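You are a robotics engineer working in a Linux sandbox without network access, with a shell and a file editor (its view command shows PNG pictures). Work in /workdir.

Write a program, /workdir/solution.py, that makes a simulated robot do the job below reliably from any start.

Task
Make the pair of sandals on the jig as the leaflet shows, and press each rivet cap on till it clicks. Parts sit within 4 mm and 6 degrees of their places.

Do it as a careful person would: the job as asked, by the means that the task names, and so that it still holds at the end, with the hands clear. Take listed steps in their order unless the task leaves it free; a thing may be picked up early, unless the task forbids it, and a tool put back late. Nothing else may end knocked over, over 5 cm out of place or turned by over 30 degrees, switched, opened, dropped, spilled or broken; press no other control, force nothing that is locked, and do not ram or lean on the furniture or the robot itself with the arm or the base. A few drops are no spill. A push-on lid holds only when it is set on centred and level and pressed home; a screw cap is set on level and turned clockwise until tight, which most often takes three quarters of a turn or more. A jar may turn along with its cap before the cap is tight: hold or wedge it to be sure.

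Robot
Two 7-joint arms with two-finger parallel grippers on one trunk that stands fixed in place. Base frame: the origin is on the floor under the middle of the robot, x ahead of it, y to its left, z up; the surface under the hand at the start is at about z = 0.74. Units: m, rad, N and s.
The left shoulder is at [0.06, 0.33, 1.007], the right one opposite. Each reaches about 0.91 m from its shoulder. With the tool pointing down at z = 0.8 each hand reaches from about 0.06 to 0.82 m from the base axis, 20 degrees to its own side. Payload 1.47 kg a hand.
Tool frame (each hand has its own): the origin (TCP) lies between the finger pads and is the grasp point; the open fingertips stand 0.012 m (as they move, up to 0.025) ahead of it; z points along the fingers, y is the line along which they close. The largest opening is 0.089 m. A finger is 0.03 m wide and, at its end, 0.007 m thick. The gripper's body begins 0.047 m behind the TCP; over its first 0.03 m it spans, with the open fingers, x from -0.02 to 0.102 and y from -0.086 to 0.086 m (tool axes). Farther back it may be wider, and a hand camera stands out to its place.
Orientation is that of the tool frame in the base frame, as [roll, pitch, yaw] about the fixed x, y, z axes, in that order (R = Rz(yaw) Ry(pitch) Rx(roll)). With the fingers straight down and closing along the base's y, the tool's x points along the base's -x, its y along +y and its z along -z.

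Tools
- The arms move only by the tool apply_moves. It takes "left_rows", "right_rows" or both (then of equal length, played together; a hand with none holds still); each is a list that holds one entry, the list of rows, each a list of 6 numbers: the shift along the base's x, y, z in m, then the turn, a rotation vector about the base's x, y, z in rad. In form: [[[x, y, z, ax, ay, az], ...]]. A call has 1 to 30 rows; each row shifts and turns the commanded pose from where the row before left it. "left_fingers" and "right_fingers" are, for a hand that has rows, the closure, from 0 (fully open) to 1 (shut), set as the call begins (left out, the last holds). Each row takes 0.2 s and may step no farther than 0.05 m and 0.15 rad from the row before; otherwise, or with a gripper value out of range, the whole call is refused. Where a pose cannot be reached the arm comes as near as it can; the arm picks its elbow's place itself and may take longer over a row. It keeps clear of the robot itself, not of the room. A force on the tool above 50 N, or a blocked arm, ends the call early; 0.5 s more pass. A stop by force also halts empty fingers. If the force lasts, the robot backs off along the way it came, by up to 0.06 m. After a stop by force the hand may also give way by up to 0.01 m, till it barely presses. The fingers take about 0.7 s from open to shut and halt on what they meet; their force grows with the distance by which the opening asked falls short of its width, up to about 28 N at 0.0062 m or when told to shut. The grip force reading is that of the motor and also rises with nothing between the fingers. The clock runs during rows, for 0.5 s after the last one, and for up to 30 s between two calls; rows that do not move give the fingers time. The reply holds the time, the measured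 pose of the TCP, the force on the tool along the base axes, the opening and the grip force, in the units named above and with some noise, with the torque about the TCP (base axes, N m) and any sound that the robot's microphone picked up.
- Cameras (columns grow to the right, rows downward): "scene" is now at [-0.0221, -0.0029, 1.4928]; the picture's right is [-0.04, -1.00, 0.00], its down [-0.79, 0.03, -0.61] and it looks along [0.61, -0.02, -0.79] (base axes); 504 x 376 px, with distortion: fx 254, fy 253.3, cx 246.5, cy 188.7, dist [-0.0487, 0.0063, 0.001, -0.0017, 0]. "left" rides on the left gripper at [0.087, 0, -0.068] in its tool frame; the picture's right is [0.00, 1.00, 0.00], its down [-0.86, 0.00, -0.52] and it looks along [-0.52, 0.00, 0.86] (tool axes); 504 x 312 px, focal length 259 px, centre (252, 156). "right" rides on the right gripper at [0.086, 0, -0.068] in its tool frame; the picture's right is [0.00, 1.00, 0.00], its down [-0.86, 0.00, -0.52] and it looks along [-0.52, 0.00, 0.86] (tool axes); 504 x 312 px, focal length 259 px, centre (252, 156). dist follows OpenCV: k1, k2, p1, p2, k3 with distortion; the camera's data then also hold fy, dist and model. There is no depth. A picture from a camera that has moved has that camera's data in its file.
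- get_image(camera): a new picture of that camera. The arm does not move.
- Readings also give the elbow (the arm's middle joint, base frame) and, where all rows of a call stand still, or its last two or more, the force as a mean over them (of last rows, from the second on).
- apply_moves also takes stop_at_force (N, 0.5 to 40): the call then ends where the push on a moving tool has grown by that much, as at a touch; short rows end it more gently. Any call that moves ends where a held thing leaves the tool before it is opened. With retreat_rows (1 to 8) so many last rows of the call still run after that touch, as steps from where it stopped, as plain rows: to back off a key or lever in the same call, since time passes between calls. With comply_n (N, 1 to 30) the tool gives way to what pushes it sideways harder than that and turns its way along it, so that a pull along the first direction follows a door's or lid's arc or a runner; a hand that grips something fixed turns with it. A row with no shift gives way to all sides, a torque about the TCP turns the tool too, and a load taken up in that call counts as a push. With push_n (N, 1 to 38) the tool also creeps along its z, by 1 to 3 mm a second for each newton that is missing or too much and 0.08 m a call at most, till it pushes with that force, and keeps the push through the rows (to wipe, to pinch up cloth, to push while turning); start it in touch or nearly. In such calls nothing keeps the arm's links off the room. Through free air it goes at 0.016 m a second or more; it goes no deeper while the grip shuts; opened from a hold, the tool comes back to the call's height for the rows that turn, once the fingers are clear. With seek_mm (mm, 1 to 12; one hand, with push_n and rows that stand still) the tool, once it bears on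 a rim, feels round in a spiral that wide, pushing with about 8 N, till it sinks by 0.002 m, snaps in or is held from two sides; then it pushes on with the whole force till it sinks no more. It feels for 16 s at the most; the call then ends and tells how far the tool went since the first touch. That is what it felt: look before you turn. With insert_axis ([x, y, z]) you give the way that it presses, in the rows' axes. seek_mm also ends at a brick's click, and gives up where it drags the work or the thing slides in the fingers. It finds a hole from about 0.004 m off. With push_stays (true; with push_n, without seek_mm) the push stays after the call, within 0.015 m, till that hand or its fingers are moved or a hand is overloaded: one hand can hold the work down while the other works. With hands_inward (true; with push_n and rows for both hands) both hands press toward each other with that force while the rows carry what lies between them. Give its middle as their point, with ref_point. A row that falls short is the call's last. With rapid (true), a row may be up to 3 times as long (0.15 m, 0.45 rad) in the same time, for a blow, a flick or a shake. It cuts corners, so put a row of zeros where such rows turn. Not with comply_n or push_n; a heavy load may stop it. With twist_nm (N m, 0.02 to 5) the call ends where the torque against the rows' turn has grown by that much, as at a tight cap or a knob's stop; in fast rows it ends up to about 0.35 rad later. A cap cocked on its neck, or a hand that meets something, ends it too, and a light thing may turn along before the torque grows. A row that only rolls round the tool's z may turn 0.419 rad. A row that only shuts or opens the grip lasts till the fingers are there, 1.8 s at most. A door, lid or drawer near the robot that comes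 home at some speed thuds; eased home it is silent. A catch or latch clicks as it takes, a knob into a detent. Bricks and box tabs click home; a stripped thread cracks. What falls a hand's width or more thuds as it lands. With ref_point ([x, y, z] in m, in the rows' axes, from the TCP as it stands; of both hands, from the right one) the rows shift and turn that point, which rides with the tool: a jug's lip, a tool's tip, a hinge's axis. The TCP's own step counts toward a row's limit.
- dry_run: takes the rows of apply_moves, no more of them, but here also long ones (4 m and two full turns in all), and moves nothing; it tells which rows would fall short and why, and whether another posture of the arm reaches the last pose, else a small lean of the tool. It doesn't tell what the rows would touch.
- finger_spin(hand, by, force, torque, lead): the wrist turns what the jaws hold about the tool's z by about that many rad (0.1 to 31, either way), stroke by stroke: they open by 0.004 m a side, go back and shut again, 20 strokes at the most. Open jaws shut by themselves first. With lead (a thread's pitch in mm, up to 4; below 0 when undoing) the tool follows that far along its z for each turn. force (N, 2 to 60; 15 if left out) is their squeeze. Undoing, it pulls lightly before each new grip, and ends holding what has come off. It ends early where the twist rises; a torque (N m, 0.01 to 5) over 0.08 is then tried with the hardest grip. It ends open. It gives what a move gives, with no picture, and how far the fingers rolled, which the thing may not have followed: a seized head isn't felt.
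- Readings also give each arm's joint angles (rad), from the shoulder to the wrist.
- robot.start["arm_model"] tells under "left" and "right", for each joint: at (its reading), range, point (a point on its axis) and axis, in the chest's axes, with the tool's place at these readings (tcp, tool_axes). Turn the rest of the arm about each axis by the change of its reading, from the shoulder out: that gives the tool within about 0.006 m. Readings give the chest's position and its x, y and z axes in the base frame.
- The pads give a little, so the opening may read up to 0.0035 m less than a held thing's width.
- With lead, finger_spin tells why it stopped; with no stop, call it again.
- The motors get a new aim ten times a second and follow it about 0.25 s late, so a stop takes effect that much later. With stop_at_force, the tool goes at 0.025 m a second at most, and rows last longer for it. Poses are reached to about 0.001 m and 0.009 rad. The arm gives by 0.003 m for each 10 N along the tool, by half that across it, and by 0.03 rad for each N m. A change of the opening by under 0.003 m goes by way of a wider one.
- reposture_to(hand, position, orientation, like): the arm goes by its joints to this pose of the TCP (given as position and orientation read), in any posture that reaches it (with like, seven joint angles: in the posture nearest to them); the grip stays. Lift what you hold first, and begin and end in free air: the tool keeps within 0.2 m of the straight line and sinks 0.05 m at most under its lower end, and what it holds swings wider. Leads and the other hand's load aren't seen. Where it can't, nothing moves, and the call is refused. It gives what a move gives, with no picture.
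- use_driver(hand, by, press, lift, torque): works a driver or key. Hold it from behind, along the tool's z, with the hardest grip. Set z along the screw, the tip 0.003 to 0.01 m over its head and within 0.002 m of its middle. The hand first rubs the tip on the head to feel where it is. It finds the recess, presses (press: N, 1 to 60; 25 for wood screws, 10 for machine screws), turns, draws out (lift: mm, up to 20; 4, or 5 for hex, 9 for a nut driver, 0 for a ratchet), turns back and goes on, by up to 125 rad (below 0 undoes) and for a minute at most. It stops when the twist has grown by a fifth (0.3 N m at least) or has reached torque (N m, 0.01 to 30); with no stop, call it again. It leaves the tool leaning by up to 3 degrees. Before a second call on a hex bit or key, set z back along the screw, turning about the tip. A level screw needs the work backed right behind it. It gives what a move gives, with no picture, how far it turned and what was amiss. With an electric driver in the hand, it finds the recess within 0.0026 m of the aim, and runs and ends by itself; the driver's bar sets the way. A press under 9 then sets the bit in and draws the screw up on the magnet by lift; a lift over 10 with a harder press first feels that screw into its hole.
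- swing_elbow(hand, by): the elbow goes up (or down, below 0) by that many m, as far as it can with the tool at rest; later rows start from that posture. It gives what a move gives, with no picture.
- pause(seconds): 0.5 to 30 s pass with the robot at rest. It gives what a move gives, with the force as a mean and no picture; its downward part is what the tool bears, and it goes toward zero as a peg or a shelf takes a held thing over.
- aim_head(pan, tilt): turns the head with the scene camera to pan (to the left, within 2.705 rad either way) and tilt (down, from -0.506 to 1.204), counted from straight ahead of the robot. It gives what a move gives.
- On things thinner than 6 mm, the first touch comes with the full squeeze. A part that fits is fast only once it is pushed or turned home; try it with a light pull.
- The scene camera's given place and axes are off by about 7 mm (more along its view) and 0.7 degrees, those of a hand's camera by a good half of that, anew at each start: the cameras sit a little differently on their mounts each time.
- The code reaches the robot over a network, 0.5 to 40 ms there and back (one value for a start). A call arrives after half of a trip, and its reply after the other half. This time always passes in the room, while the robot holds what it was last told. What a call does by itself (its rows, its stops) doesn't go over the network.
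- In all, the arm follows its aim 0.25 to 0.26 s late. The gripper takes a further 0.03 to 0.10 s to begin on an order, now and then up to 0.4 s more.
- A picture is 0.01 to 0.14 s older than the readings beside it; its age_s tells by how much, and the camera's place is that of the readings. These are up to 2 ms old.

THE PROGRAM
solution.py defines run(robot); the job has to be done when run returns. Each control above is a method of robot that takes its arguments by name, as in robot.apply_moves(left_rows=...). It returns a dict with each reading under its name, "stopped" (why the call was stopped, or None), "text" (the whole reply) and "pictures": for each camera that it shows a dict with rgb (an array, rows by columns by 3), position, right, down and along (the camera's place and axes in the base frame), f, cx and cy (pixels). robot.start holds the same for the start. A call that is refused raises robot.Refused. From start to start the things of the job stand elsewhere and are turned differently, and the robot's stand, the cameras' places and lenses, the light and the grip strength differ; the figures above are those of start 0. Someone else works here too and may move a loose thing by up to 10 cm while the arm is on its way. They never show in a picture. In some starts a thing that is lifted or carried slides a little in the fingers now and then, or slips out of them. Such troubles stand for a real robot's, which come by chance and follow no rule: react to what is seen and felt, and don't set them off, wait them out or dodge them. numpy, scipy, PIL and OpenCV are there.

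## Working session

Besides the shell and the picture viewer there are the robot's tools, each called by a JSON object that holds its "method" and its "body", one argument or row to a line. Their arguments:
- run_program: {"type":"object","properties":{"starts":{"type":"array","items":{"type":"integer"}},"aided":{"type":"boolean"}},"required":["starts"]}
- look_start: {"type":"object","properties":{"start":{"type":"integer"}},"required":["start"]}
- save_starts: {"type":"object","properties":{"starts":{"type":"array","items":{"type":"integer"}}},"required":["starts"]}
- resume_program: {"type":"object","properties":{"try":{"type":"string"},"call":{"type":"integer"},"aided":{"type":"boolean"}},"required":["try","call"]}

Start 0 reads:
time: 0.0
left_position: [0.433, 0.1634, 0.9969]
left_orientation: [-3.141, 0.0, 3.141]
left_wrist_force: [-0.1, 0.6, -0.4]
left_ft_torque: [0.02, 0.01, -0.03]
left_width: 0.0888
left_grasp_force: 0.1
left_joint angles: [0.684, -0.23, -0.243, 2.189, -0.059, 1.176, -2.672]
left_elbow: [0.0541, 0.3505, 1.3054]
right_position: [0.4392, -0.146, 1.0538]
right_orientation: [3.141, 0.0, -3.141]
right_wrist_force: [-1.1, -0.5, -0.6]
right_ft_torque: [-0.02, 0.0, 0.0]
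right_width: 0.0891
right_grasp_force: 0.0
right_joint angles: [1.454, -0.325, -0.864, 1.995, -0.25, 1.368, -2.473]
right_elbow: [0.0942, -0.396, 1.2998]
chest position: [0.0001, 0.0001, 1.0069]
chest axes: [[1.0, -0.0002, 0.0], [0.0002, 1.0, 0.0], [0.0, 0.0, 1.0]]
head pan, tilt: [-0.037, 0.911]
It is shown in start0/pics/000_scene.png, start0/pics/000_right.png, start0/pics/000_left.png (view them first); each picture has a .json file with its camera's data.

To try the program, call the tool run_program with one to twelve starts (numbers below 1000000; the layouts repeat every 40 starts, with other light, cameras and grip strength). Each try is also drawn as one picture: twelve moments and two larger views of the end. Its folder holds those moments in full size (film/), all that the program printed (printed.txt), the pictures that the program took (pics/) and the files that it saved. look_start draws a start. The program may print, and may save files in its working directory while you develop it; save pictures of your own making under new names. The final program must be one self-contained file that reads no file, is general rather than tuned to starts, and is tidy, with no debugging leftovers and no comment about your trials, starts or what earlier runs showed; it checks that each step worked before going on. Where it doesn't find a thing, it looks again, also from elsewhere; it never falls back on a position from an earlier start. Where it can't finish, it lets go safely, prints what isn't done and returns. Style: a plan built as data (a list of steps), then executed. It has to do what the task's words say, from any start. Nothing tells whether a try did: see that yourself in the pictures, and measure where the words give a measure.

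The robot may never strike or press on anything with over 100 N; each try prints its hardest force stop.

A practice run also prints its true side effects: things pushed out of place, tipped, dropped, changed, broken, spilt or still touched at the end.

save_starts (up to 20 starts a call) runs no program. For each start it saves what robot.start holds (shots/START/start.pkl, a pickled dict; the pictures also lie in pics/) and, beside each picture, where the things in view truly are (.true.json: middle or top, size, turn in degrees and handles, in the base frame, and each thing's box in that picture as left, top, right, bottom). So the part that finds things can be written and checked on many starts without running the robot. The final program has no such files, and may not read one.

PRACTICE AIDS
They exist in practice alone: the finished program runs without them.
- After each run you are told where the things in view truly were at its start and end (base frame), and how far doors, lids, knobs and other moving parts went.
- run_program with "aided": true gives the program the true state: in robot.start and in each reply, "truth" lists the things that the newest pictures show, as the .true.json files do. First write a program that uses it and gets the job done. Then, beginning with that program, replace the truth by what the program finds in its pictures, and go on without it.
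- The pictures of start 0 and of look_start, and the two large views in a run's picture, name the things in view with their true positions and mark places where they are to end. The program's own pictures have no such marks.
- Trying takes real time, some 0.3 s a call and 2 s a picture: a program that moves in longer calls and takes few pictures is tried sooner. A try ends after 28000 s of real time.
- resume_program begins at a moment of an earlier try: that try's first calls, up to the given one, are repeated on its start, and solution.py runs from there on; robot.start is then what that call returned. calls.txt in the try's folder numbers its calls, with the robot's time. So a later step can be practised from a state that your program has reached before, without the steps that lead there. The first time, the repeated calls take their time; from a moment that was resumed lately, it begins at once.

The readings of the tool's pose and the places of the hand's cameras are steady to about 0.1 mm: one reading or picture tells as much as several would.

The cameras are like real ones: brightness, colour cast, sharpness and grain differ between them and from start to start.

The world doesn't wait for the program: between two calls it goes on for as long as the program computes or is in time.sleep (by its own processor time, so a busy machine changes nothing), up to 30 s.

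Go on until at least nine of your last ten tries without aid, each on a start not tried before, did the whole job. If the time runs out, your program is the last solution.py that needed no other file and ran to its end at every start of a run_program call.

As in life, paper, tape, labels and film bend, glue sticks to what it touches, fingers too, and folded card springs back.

```bash
cd /workdir; ls -laR . | head -50; cat start0/pics/*.json; nproc; free -g; python3 --version
```

```text
.:
total 16
drwxr-xr-x  4 agent agent 4096 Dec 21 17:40 .
drwxr-xr-x 22 root  root  4096 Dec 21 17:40 ..
drwxr-xr-x  2 agent agent 4096 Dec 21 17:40 pics
drwxr-xr-x  3 agent agent 4096 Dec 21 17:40 start0

./pics:
total 8
drwxr-xr-x 2 agent agent 4096 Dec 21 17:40 .
drwxr-xr-x 4 agent agent 4096 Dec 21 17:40 ..

./start0:
total 12
drwxr-xr-x 3 agent agent 4096 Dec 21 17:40 .
drwxr-xr-x 4 agent agent 4096 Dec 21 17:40 ..
drwxr-xr-x 2 agent agent 4096 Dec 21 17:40 pics

./start0/pics:
total 752
drwxr-xr-x 2 agent agent   4096 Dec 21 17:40 .
drwxr-xr-x 3 agent agent   4096 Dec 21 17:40 ..
-rw-r--r-- 1 agent agent    196 Jan  1  1970 000_left.json
-rw-r--r-- 1 agent agent 219939 Jan  1  1970 000_left.png
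-rw-r--r-- 1 agent agent    197 Jan  1  1970 000_right.json
-rw-r--r-- 1 agent agent 260511 Jan  1  1970 000_right.png
-rw-r--r-- 1 agent agent    276 Jan  1  1970 000_scene.json
-rw-r--r-- 1 agent agent 265720 Jan  1  1970 000_scene.png
{"position": [0.3469, 0.1636, 1.0641], "right": [0.0017, 1.0, 0.0001], "down": [0.8559, -0.0015, 0.5171], "along": [0.5171, -0.0008, -0.8559], "f": 259.3, "cx": 252.0, "cy": 156.0, "age_s": 0.088}{"position": [0.3529, -0.1454, 1.1215], "right": [0.0018, 1.0, 0.0001], "down": [0.8558, -0.0016, 0.5173], "along": [0.5173, -0.0008, -0.8558], "f": 259.3, "cx": 252.0, "cy": 156.0, "age_s": 0.115}{"position": [-0.0221, -0.0029, 1.4928], "right": [-0.0362, -0.9993, 0.0], "down": [-0.7895, 0.0286, -0.613], "along": [0.6126, -0.0222, -0.7901], "f": 254.0, "cx": 246.5, "cy": 188.7, "fy": 253.3, "dist": [-0.0487, 0.0063, 0.001, -0.0017, 0], "model": "radial", "age_s": 0.1}2
               total        used        free      shared  buff/cache   available
Mem:               3           0           3           0           0           3
Swap:              0           0           0
Python 3.13.15
```

View /workdir/start0/pics/000_scene.png

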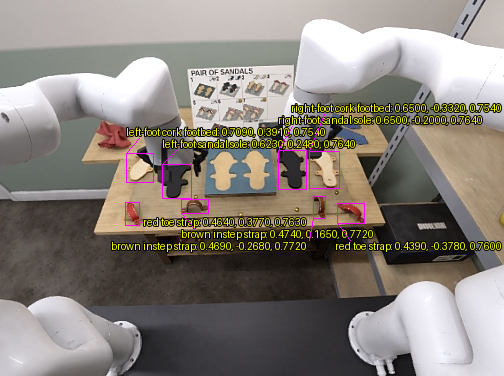

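View /workdir/start0/pics/000_right.png

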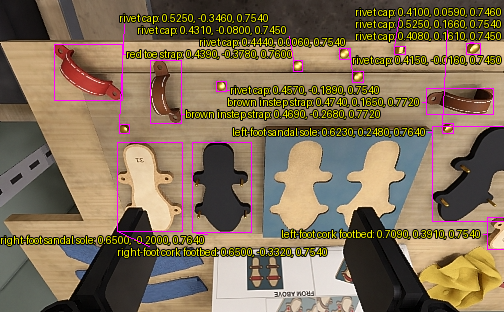

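View /workdir/start0/pics/000_left.png

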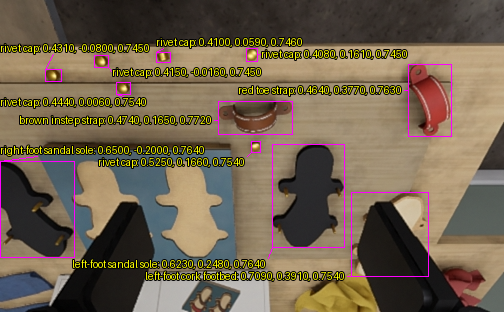

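{"method": "save_starts", "body": {
  "starts": [0,1,2,3,4,5,6,7,8,9,10,11,12,13,14,15,16,17,18,19]
}}

```text
shots/0: start.pkl, pics/000_scene.true.json, pics/000_right.true.json, pics/000_left.true.json
shots/1: start.pkl, pics/000_scene.true.json, pics/000_right.true.json, pics/000_left.true.json
shots/2: start.pkl, pics/000_scene.true.json, pics/000_right.true.json, pics/000_left.true.json
shots/3: start.pkl, pics/000_scene.true.json, pics/000_right.true.json, pics/000_left.true.json
shots/4: start.pkl, pics/000_scene.true.json, pics/000_right.true.json, pics/000_left.true.json
shots/5: start.pkl, pics/000_scene.true.json, pics/000_right.true.json, pics/000_left.true.json
shots/6: start.pkl, pics/000_scene.true.json, pics/000_right.true.json, pics/000_left.true.json
shots/7: start.pkl, pics/000_scene.true.json, pics/000_right.true.json, pics/000_left.true.json
shots/8: start.pkl, pics/000_scene.true.json, pics/000_right.true.json, pics/000_left.true.json
shots/9: start.pkl, pics/000_scene.true.json, pics/000_right.true.json, pics/000_left.true.json
shots/10: start.pkl, pics/000_scene.true.json, pics/000_right.true.json, pics/000_left.true.json
shots/11: start.pkl, pics/000_scene.true.json, pics/000_right.true.json, pics/000_left.true.json
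shots/12: start.pkl, pics/000_scene.true.json, pics/000_right.true.json, pics/000_left.true.json
shots/13: start.pkl, pics/000_scene.true.json, pics/000_right.true.json, pics/000_left.true.json
shots/14: start.pkl, pics/000_scene.true.json, pics/000_right.true.json, pics/000_left.true.json
shots/15: start.pkl, pics/000_scene.true.json, pics/000_right.true.json, pics/000_left.true.json
shots/16: start.pkl, pics/000_scene.true.json, pics/000_right.true.json, pics/000_left.true.json
shots/17: start.pkl, pics/000_scene.true.json, pics/000_right.true.json, pics/000_left.true.json
shots/18: start.pkl, pics/000_scene.true.json, pics/000_right.true.json, pics/000_left.true.json
shots/19: start.pkl, pics/000_scene.true.json, pics/000_right.true.json, pics/000_left.true.json
```

{"method": "look_start", "body": {
  "start": 1
}}

```text
time: 0.0
left_position: [0.4097, 0.2149, 1.0402]
left_orientation: [3.142, 0.0, -3.141]
left_wrist_force: [-0.2, 0.6, -0.3]
left_ft_torque: [-0.01, 0.01, -0.01]
left_width: 0.0886
left_grasp_force: 0.0
left_joint angles: [0.656, -0.394, -0.283, 2.203, -0.112, 1.321, -2.721]
left_elbow: [0.0172, 0.382, 1.2995]
right_position: [0.4359, -0.1564, 1.0489]
right_orientation: [3.141, 0.002, 3.14]
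right_wrist_force: [0.1, 0.5, -0.2]
right_ft_torque: [-0.01, 0.0, 0.03]
right_width: 0.0885
right_grasp_force: 0.1
right_joint angles: [1.503, -0.393, -0.899, 2.03, -0.311, 1.372, -2.435]
right_elbow: [0.0943, -0.4144, 1.2906]
chest position: [0.0002, -0.0001, 1.0072]
chest axes: [[1.0, -0.0002, 0.0], [0.0002, 1.0, 0.0], [0.0, 0.0, 1.0]]
head pan, tilt: [-0.072, 0.951]
pictures: runs/002_start1/pics/000_scene.png, runs/002_start1/pics/000_right.png, runs/002_start1/pics/000_left.png
```

```bash
cd /workdir; cat shots/0/pics/000_scene.true.json; echo; cat shots/0/pics/000_right.true.json; echo; python3 -c "
import pickle
d=pickle.load(open('shots/0/start.pkl','rb'))
for k,v in d.items():
    if k=='pictures':
        for c,p in v.items(): print(c,{a:(b if a!='rgb' else b.shape) for a,b in p.items()})
    else: print(k,':',v)
"; pip list 2>/dev/null
```

```text
{"time_s": 0.0, "things": [{"name": "left-foot sandal sole", "centre": [0.623, 0.248, 0.764], "size": [0.107, 0.2, 0.03], "yaw": -91.0, "tilt": 0, "foot_top_z": [0.749, 0.779], "box": [162, 164, 191, 198]}, {"name": "left-foot cork footbed", "centre": [0.709, 0.391, 0.754], "size": [0.106, 0.2, 0.01], "yaw": 83.0, "tilt": 0, "foot_top_z": [0.749, 0.759], "box": [126, 153, 153, 182]}, {"name": "red toe strap", "centre": [0.464, 0.377, 0.763], "size": [0.104, 0.026, 0.029], "yaw": 29.0, "tilt": 0, "foot_top_z": [0.749, 0.778], "box": [125, 202, 139, 225]}, {"name": "brown instep strap", "centre": [0.474, 0.165, 0.772], "size": [0.094, 0.02, 0.047], "yaw": -85.0, "tilt": 0, "foot_top_z": [0.749, 0.796], "box": [181, 199, 208, 213]}, {"name": "right-foot sandal sole", "centre": [0.65, -0.2, 0.764], "size": [0.107, 0.2, 0.03], "yaw": -90.0, "tilt": 0, "foot_top_z": [0.749, 0.779], "box": [278, 150, 306, 189]}, {"name":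 "right-foot cork footbed", "centre": [0.65, -0.332, 0.754], "size": [0.106, 0.2, 0.01], "yaw": -90.0, "tilt": 0, "foot_top_z": [0.749, 0.759], "box": [309, 151, 339, 188]}, {"name": "red toe strap", "centre": [0.439, -0.378, 0.76], "size": [0.104, 0.026, 0.029], "yaw": -132.0, "tilt": 6, "foot_top_z": [0.74, 0.78], "box": [337, 203, 364, 223]}, {"name": "brown instep strap", "centre": [0.469, -0.268, 0.772], "size": [0.094, 0.02, 0.047], "yaw": -173.0, "tilt": 0, "foot_top_z": [0.749, 0.796], "box": [313, 196, 325, 218]}, {"name": "rivet cap", "centre": [0.415, -0.016, 0.745], "size": [0.013, 0.013, 0.009], "yaw": 85.0, "tilt": 0, "foot_top_z": [0.74, 0.749]}, {"name": "rivet cap", "centre": [0.408, 0.161, 0.745], "size": [0.013, 0.013, 0.009], "yaw": 162.0, "tilt": 0, "foot_top_z": [0.74, 0.749]}, {"name": "rivet cap", "centre": [0.525, 0.166, 0.754], "size": [0.013, 0.013, 0.009], "yaw": -128.0, "tilt": 0, "foot_top_z": [0.749, 0.758]}, {"name": "rivet cap", "centre": [0.444, 0.006, 0.754], "size": [0.013, 0.013, 0.009], "yaw": -84.0, "tilt": 0, "foot_top_z": [0.749, 0.758]}, {"name": "rivet cap", "centre": [0.431, -0.08, 0.745], "size": [0.013, 0.013, 0.009], "yaw": -12.0, "tilt": 0, "foot_top_z": [0.74, 0.749]}, {"name": "rivet cap", "centre": [0.525, -0.346, 0.754], "size": [0.013, 0.013, 0.009], "yaw": -124.0, "tilt": 0, "foot_top_z": [0.749, 0.758]}, {"name": "rivet cap", "centre": [0.41, 0.059, 0.746], "size": [0.013, 0.013, 0.009], "yaw": -83.0, "tilt": 85, "foot_top_z": [0.738, 0.755]}, {"name": "rivet cap", "centre": [0.457, -0.189, 0.754], "size": [0.013, 0.013, 0.009], "yaw": -112.0, "tilt": 0, "foot_top_z": [0.749, 0.758]}]}
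{"time_s": 0.0, "things": [{"name": "left-foot sandal sole", "centre": [0.623, 0.248, 0.764], "size": [0.107, 0.2, 0.03], "yaw": -91.0, "tilt": 0, "foot_top_z": [0.749, 0.779], "box": [432, 126, 504, 221]}, {"name": "left-foot cork footbed", "centre": [0.709, 0.391, 0.754], "size": [0.106, 0.2, 0.01], "yaw": 83.0, "tilt": 0, "foot_top_z": [0.749, 0.759], "box": [487, 217, 504, 249]}, {"name": "red toe strap", "centre": [0.464, 0.377, 0.763], "size": [0.104, 0.026, 0.029], "yaw": 29.0, "tilt": 0, "foot_top_z": [0.749, 0.778]}, {"name": "brown instep strap", "centre": [0.474, 0.165, 0.772], "size": [0.094, 0.02, 0.047], "yaw": -85.0, "tilt": 0, "foot_top_z": [0.749, 0.796], "box": [426, 88, 493, 114]}, {"name": "right-foot sandal sole", "centre": [0.65, -0.2, 0.764], "size": [0.107, 0.2, 0.03], "yaw": -90.0, "tilt": 0, "foot_top_z": [0.749, 0.779], "box": [192, 142, 251, 232]}, {"name": "right-foot cork footbed", "centre": [0.65, -0.332, 0.754], "size": [0.106, 0.2, 0.01], "yaw": -90.0, "tilt": 0, "foot_top_z": [0.749, 0.759], "box": [117, 142, 182, 231]}, {"name": "red toe strap", "centre": [0.439, -0.378, 0.76], "size": [0.104, 0.026, 0.029], "yaw": -132.0, "tilt": 6, "foot_top_z": [0.74, 0.78], "box": [54, 44, 122, 100]}, {"name": "brown instep strap", "centre": [0.469, -0.268, 0.772], "size": [0.094, 0.02, 0.047], "yaw": -173.0, "tilt": 0, "foot_top_z": [0.749, 0.796], "box": [150, 60, 181, 123]}, {"name": "rivet cap", "centre": [0.415, -0.016, 0.745], "size": [0.013, 0.013, 0.009], "yaw": 85.0, "tilt": 0, "foot_top_z": [0.74, 0.749], "box": [339, 48, 350, 59]}, {"name": "rivet cap", "centre": [0.408, 0.161, 0.745], "size": [0.013, 0.013, 0.009], "yaw": 162.0, "tilt": 0, "foot_top_z": [0.74, 0.749], "box": [466, 43, 480, 54]}, {"name": "rivet cap", "centre": [0.525, 0.166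, 0.754], "size": [0.013, 0.013, 0.009], "yaw": -128.0, "tilt": 0, "foot_top_z": [0.749, 0.758], "box": [442, 123, 453, 133]}, {"name": "rivet cap", "centre": [0.444, 0.006, 0.754], "size": [0.013, 0.013, 0.009], "yaw": -84.0, "tilt": 0, "foot_top_z": [0.749, 0.758], "box": [352, 71, 363, 82]}, {"name": "rivet cap", "centre": [0.431, -0.08, 0.745], "size": [0.013, 0.013, 0.009], "yaw": -12.0, "tilt": 0, "foot_top_z": [0.74, 0.749], "box": [293, 60, 302, 71]}, {"name": "rivet cap", "centre": [0.525, -0.346, 0.754], "size": [0.013, 0.013, 0.009], "yaw": -124.0, "tilt": 0, "foot_top_z": [0.749, 0.758], "box": [119, 124, 129, 133]}, {"name": "rivet cap", "centre": [0.41, 0.059, 0.746], "size": [0.013, 0.013, 0.009], "yaw": -83.0, "tilt": 85, "foot_top_z": [0.738, 0.755], "box": [394, 46, 405, 54]}, {"name": "rivet cap", "centre": [0.457, -0.189, 0.754], "size": [0.013, 0.013, 0.009], "yaw": -112.0, "tilt": 0, "foot_top_z": [0.749, 0.758], "box": [216, 81, 226, 91]}]}
stopped : None
text : time: 0.0
left_position: [0.433, 0.1634, 0.9969]
left_orientation: [-3.141, 0.0, 3.141]
left_wrist_force: [-0.1, 0.6, -0.4]
left_ft_torque: [0.02, 0.01, -0.03]
left_width: 0.0888
left_grasp_force: 0.1
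left_joint angles: [0.684, -0.23, -0.243, 2.189, -0.059, 1.176, -2.672]
left_elbow: [0.0541, 0.3505, 1.3054]
right_position: [0.4392, -0.146, 1.0538]
right_orientation: [3.141, 0.0, -3.141]
right_wrist_force: [-1.1, -0.5, -0.6]
right_ft_torque: [-0.02, 0.0, 0.0]
right_width: 0.0891
right_grasp_force: 0.0
right_joint angles: [1.454, -0.325, -0.864, 1.995, -0.25, 1.368, -2.473]
right_elbow: [0.0942, -0.396, 1.2998]
chest position: [0.0001, 0.0001, 1.0069]
chest axes: [[1.0, -0.0002, 0.0], [0.0002, 1.0, 0.0], [0.0, 0.0, 1.0]]
head pan, tilt: [-0.037, 0.911]
time : 0.0
left_position : [0.433, 0.1634, 0.9969]
left_orientation : [-3.141, 0.0, 3.141]
left_wrist_force : [-0.1, 0.6, -0.4]
left_ft_torque : [0.02, 0.01, -0.03]
left_width : 0.0888
left_grasp_force : 0.1
left_joint angles : [0.684, -0.23, -0.243, 2.189, -0.059, 1.176, -2.672]
left_elbow : [0.0541, 0.3505, 1.3054]
right_position : [0.4392, -0.146, 1.0538]
right_orientation : [3.141, 0.0, -3.141]
right_wrist_force : [-1.1, -0.5, -0.6]
right_ft_torque : [-0.02, 0.0, 0.0]
right_width : 0.0891
right_grasp_force : 0.0
right_joint angles : [1.454, -0.325, -0.864, 1.995, -0.25, 1.368, -2.473]
right_elbow : [0.0942, -0.396, 1.2998]
chest position : [0.0001, 0.0001, 1.0069]
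chest axes : [[1.0, -0.0002, 0.0], [0.0002, 1.0, 0.0], [0.0, 0.0, 1.0]]
head pan, tilt : [-0.037, 0.911]
scene {'position': array([-0.0221, -0.0029,  1.4928]), 'right': array([-0.0362, -0.9993,  0.    ]), 'down': array([-0.7895,  0.0286, -0.613 ]), 'along': array([ 0.6126, -0.0222, -0.7901]), 'f': 254.0, 'cx': 246.5, 'cy': 188.7, 'fy': 253.3, 'dist': array([-0.0487,  0.0063,  0.001 , -0.0017,  0.    ]), 'model': 'radial', 'age_s': 0.1, 'rgb': (376, 504, 3)}
right {'position': array([ 0.3529, -0.1454,  1.1215]), 'right': array([1.8e-03, 1.0e+00, 1.0e-04]), 'down': array([ 0.8558, -0.0016,  0.5173]), 'along': array([ 5.173e-01, -8.000e-04, -8.558e-01]), 'f': 259.3, 'cx': 252.0, 'cy': 156.0, 'age_s': 0.115, 'rgb': (312, 504, 3)}
left {'position': array([0.3469, 0.1636, 1.0641]), 'right': array([1.7e-03, 1.0e+00, 1.0e-04]), 'down': array([ 0.8559, -0.0015,  0.5171]), 'along': array([ 5.171e-01, -8.000e-04, -8.559e-01]), 'f': 259.3, 'cx': 252.0, 'cy': 156.0, 'age_s': 0.088, 'rgb': (312, 504, 3)}
arm_model : {'left': {'at': [0.68382, -0.22951, -0.24243, 2.18899, -0.05934, 1.17635, -2.67158], 'range': [[-3.05433, 3.05433], [-2.02458, 2.05949], [-3.05433, 3.05433], [-0.05236, 3.15905], [-3.05433, 3.05433], [-1.65806, 3.10669], [-3.05433, 3.05433]], 'point': [[0.06, 0.33, 0.0], [0.06, 0.33, 0.0], [0.0083, 0.3721, 0.2853], [0.0548, 0.3505, 0.2969], [0.3652, 0.1979, 0.2367], [0.3652, 0.1979, 0.2367], [0.433, 0.1635, 0.1397]], 'axis': [[0.0, 0.0, -1.0], [0.6317, 0.7752, 0.0], [0.1764, -0.1437, -0.9738], [0.432, 0.9002, -0.0546], [-0.823, 0.4182, 0.3844], [0.4531, 0.8915, 0.0001], [0.0, -0.0001, 1.0]], 'slides': [False, False, False, False, False, False, False], 'tcp': [0.433, 0.1635, -0.0101], 'tool_axes': [[-1.0, 0.0002, 0.0], [0.0002, 1.0, 0.0001], [0.0, 0.0001, -1.0]]}, 'right':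 {'at': [1.45438, -0.32498, -0.86359, 1.99421, -0.25028, 1.36921, -2.47278], 'range': [[-3.05433, 3.05433], [-2.02458, 2.05949], [-3.05433, 3.05433], [-0.05236, 3.15905], [-3.05433, 3.05433], [-1.65806, 3.10669], [-3.05433, 3.05433]], 'point': [[0.06, -0.33, 0.0], [0.06, -0.33, 0.0], [0.0491, -0.4229, 0.2777], [0.0925, -0.3954, 0.2886], [0.3795, -0.1932, 0.2935], [0.3795, -0.1932, 0.2935], [0.4392, -0.146, 0.1965]], 'axis': [[0.0, 0.0, 1.0], [-0.9932, 0.1161, 0.0], [-0.0371, -0.3171, 0.9477], [-0.5617, 0.791, 0.2427], [0.7688, 0.6073, -0.2003], [-0.6199, 0.7847, 0.0], [0.0, 0.0, -1.0]], 'slides': [False, False, False, False, False, False, False], 'tcp': [0.4392, -0.146, 0.0467], 'tool_axes': [[-1.0, 0.0003, 0.0], [0.0003, 1.0, 0.0], [0.0, 0.0, -1.0]]}}
```

```bash
cd /workdir; mkdir -p tmp; python3 -c "
from PIL import Image
im=Image.open('shots/0/pics/000_scene.png'); im.crop((80,50,400,250)).resize((1600,1000),Image.LANCZOS).save('tmp/a.png')
im=Image.open('shots/0/pics/000_right.png'); im.resize((1512,936),Image.LANCZOS).save('tmp/b.png')
"
```

```text
(no output)
```

View /workdir/tmp/a.png

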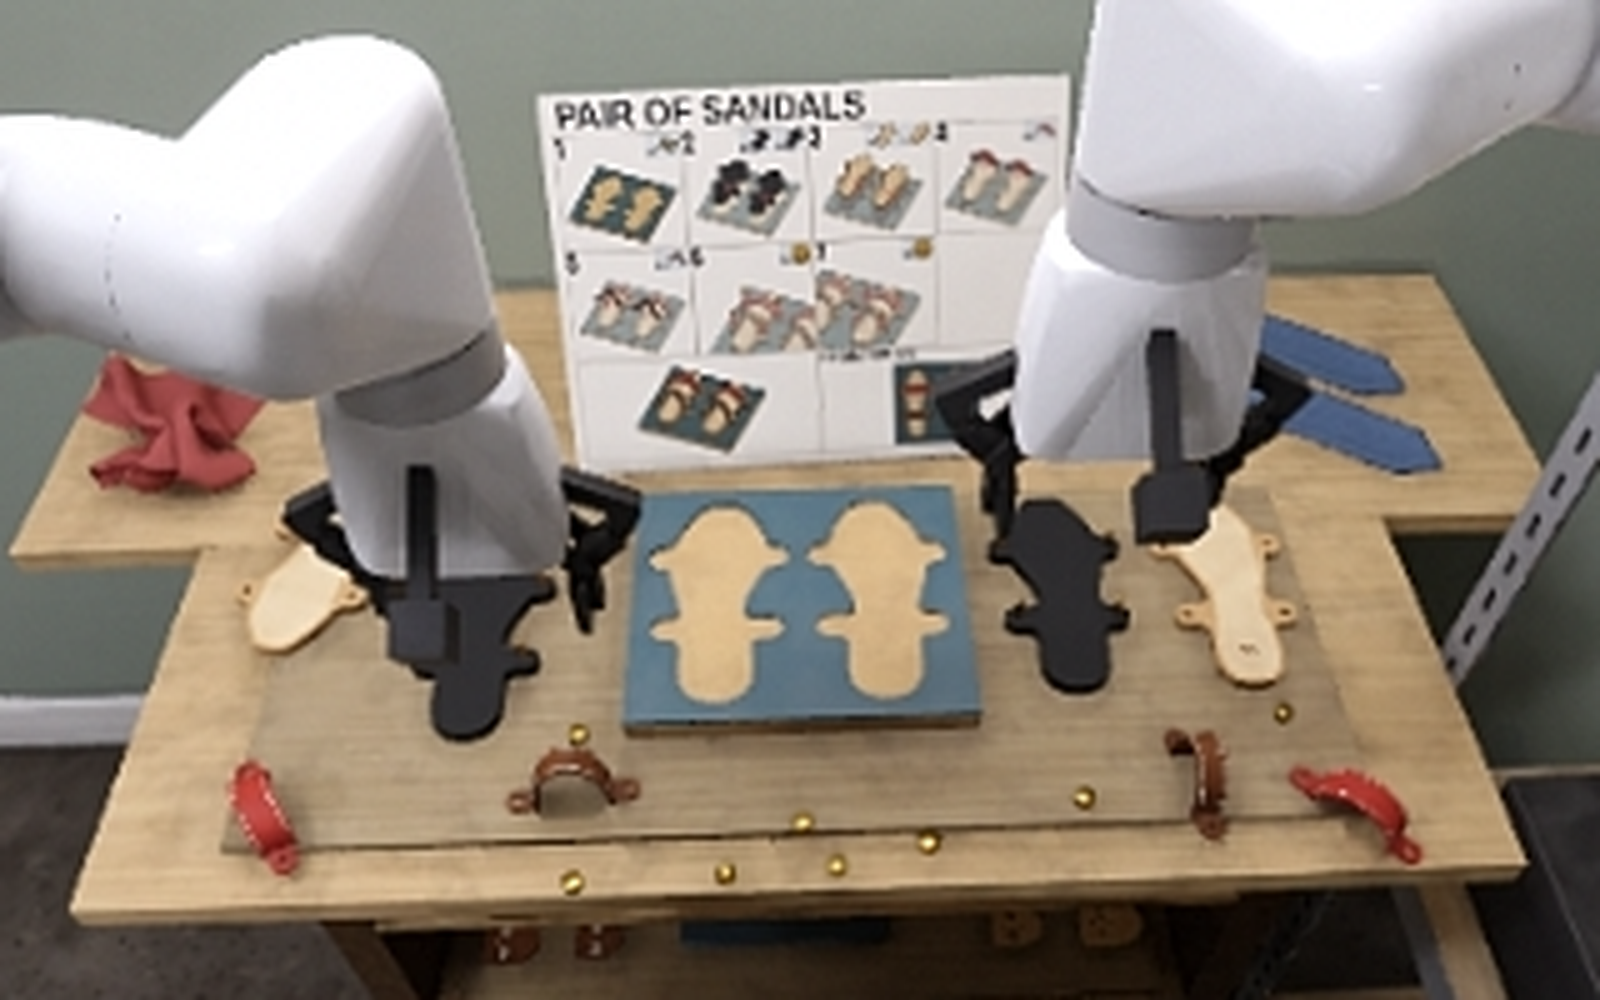

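View /workdir/tmp/b.png

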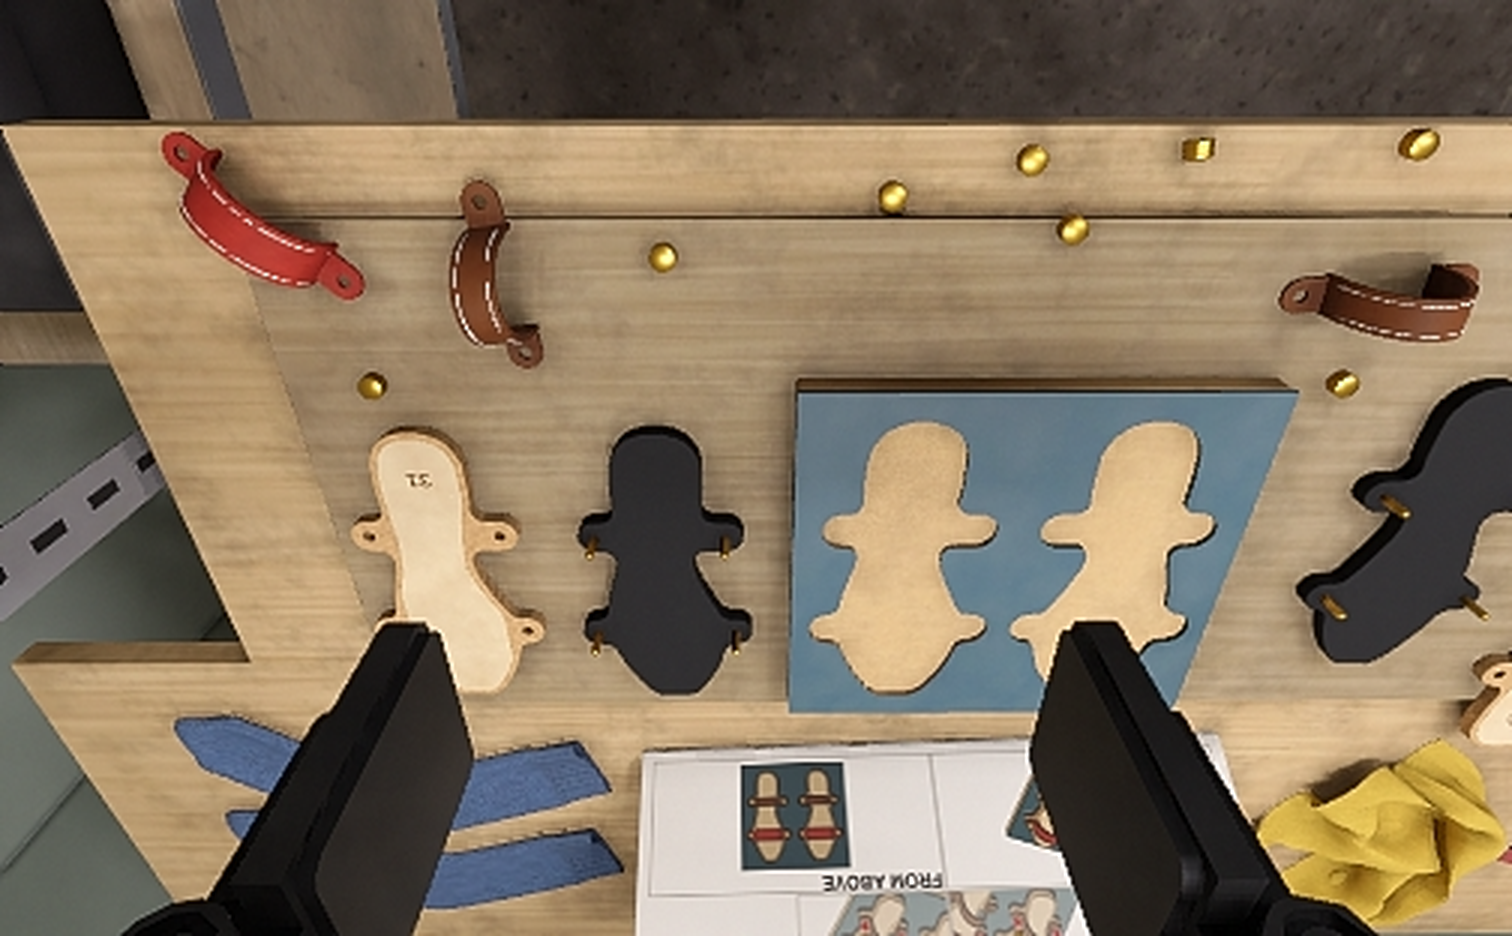

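{"method": "save_starts", "body": {
  "starts": [20,21,22,23,24,25,26,27,28,29,30,31,32,33,34,35,36,37,38,39]
}}

```text
shots/20: start.pkl, pics/000_scene.true.json, pics/000_right.true.json, pics/000_left.true.json
shots/21: start.pkl, pics/000_scene.true.json, pics/000_right.true.json, pics/000_left.true.json
shots/22: start.pkl, pics/000_scene.true.json, pics/000_right.true.json, pics/000_left.true.json
shots/23: start.pkl, pics/000_scene.true.json, pics/000_right.true.json, pics/000_left.true.json
shots/24: start.pkl, pics/000_scene.true.json, pics/000_right.true.json, pics/000_left.true.json
shots/25: start.pkl, pics/000_scene.true.json, pics/000_right.true.json, pics/000_left.true.json
shots/26: start.pkl, pics/000_scene.true.json, pics/000_right.true.json, pics/000_left.true.json
shots/27: start.pkl, pics/000_scene.true.json, pics/000_right.true.json, pics/000_left.true.json
shots/28: start.pkl, pics/000_scene.true.json, pics/000_right.true.json, pics/000_left.true.json
shots/29: start.pkl, pics/000_scene.true.json, pics/000_right.true.json, pics/000_left.true.json
shots/30: start.pkl, pics/000_scene.true.json, pics/000_right.true.json, pics/000_left.true.json
shots/31: start.pkl, pics/000_scene.true.json, pics/000_right.true.json, pics/000_left.true.json
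shots/32: start.pkl, pics/000_scene.true.json, pics/000_right.true.json, pics/000_left.true.json
shots/33: start.pkl, pics/000_scene.true.json, pics/000_right.true.json, pics/000_left.true.json
shots/34: start.pkl, pics/000_scene.true.json, pics/000_right.true.json, pics/000_left.true.json
shots/35: start.pkl, pics/000_scene.true.json, pics/000_right.true.json, pics/000_left.true.json
shots/36: start.pkl, pics/000_scene.true.json, pics/000_right.true.json, pics/000_left.true.json
shots/37: start.pkl, pics/000_scene.true.json, pics/000_right.true.json, pics/000_left.true.json
shots/38: start.pkl, pics/000_scene.true.json, pics/000_right.true.json, pics/000_left.true.json
shots/39: start.pkl, pics/000_scene.true.json, pics/000_right.true.json, pics/000_left.true.json
```

```bash
cd /workdir; python3 -c "
from PIL import Image
for k in range(2):
    M=Image.new('RGB',(4*480,5*300))
    for i in range(20):
        s=k*20+i
        im=Image.open(f'shots/{s}/pics/000_scene.png').crop((85,50,405,250)).resize((480,300),Image.LANCZOS)
        M.paste(im,((i%4)*480,(i//4)*300))
    M.save(f'tmp/m{k}.png')
"
```

```text
(no output)
```

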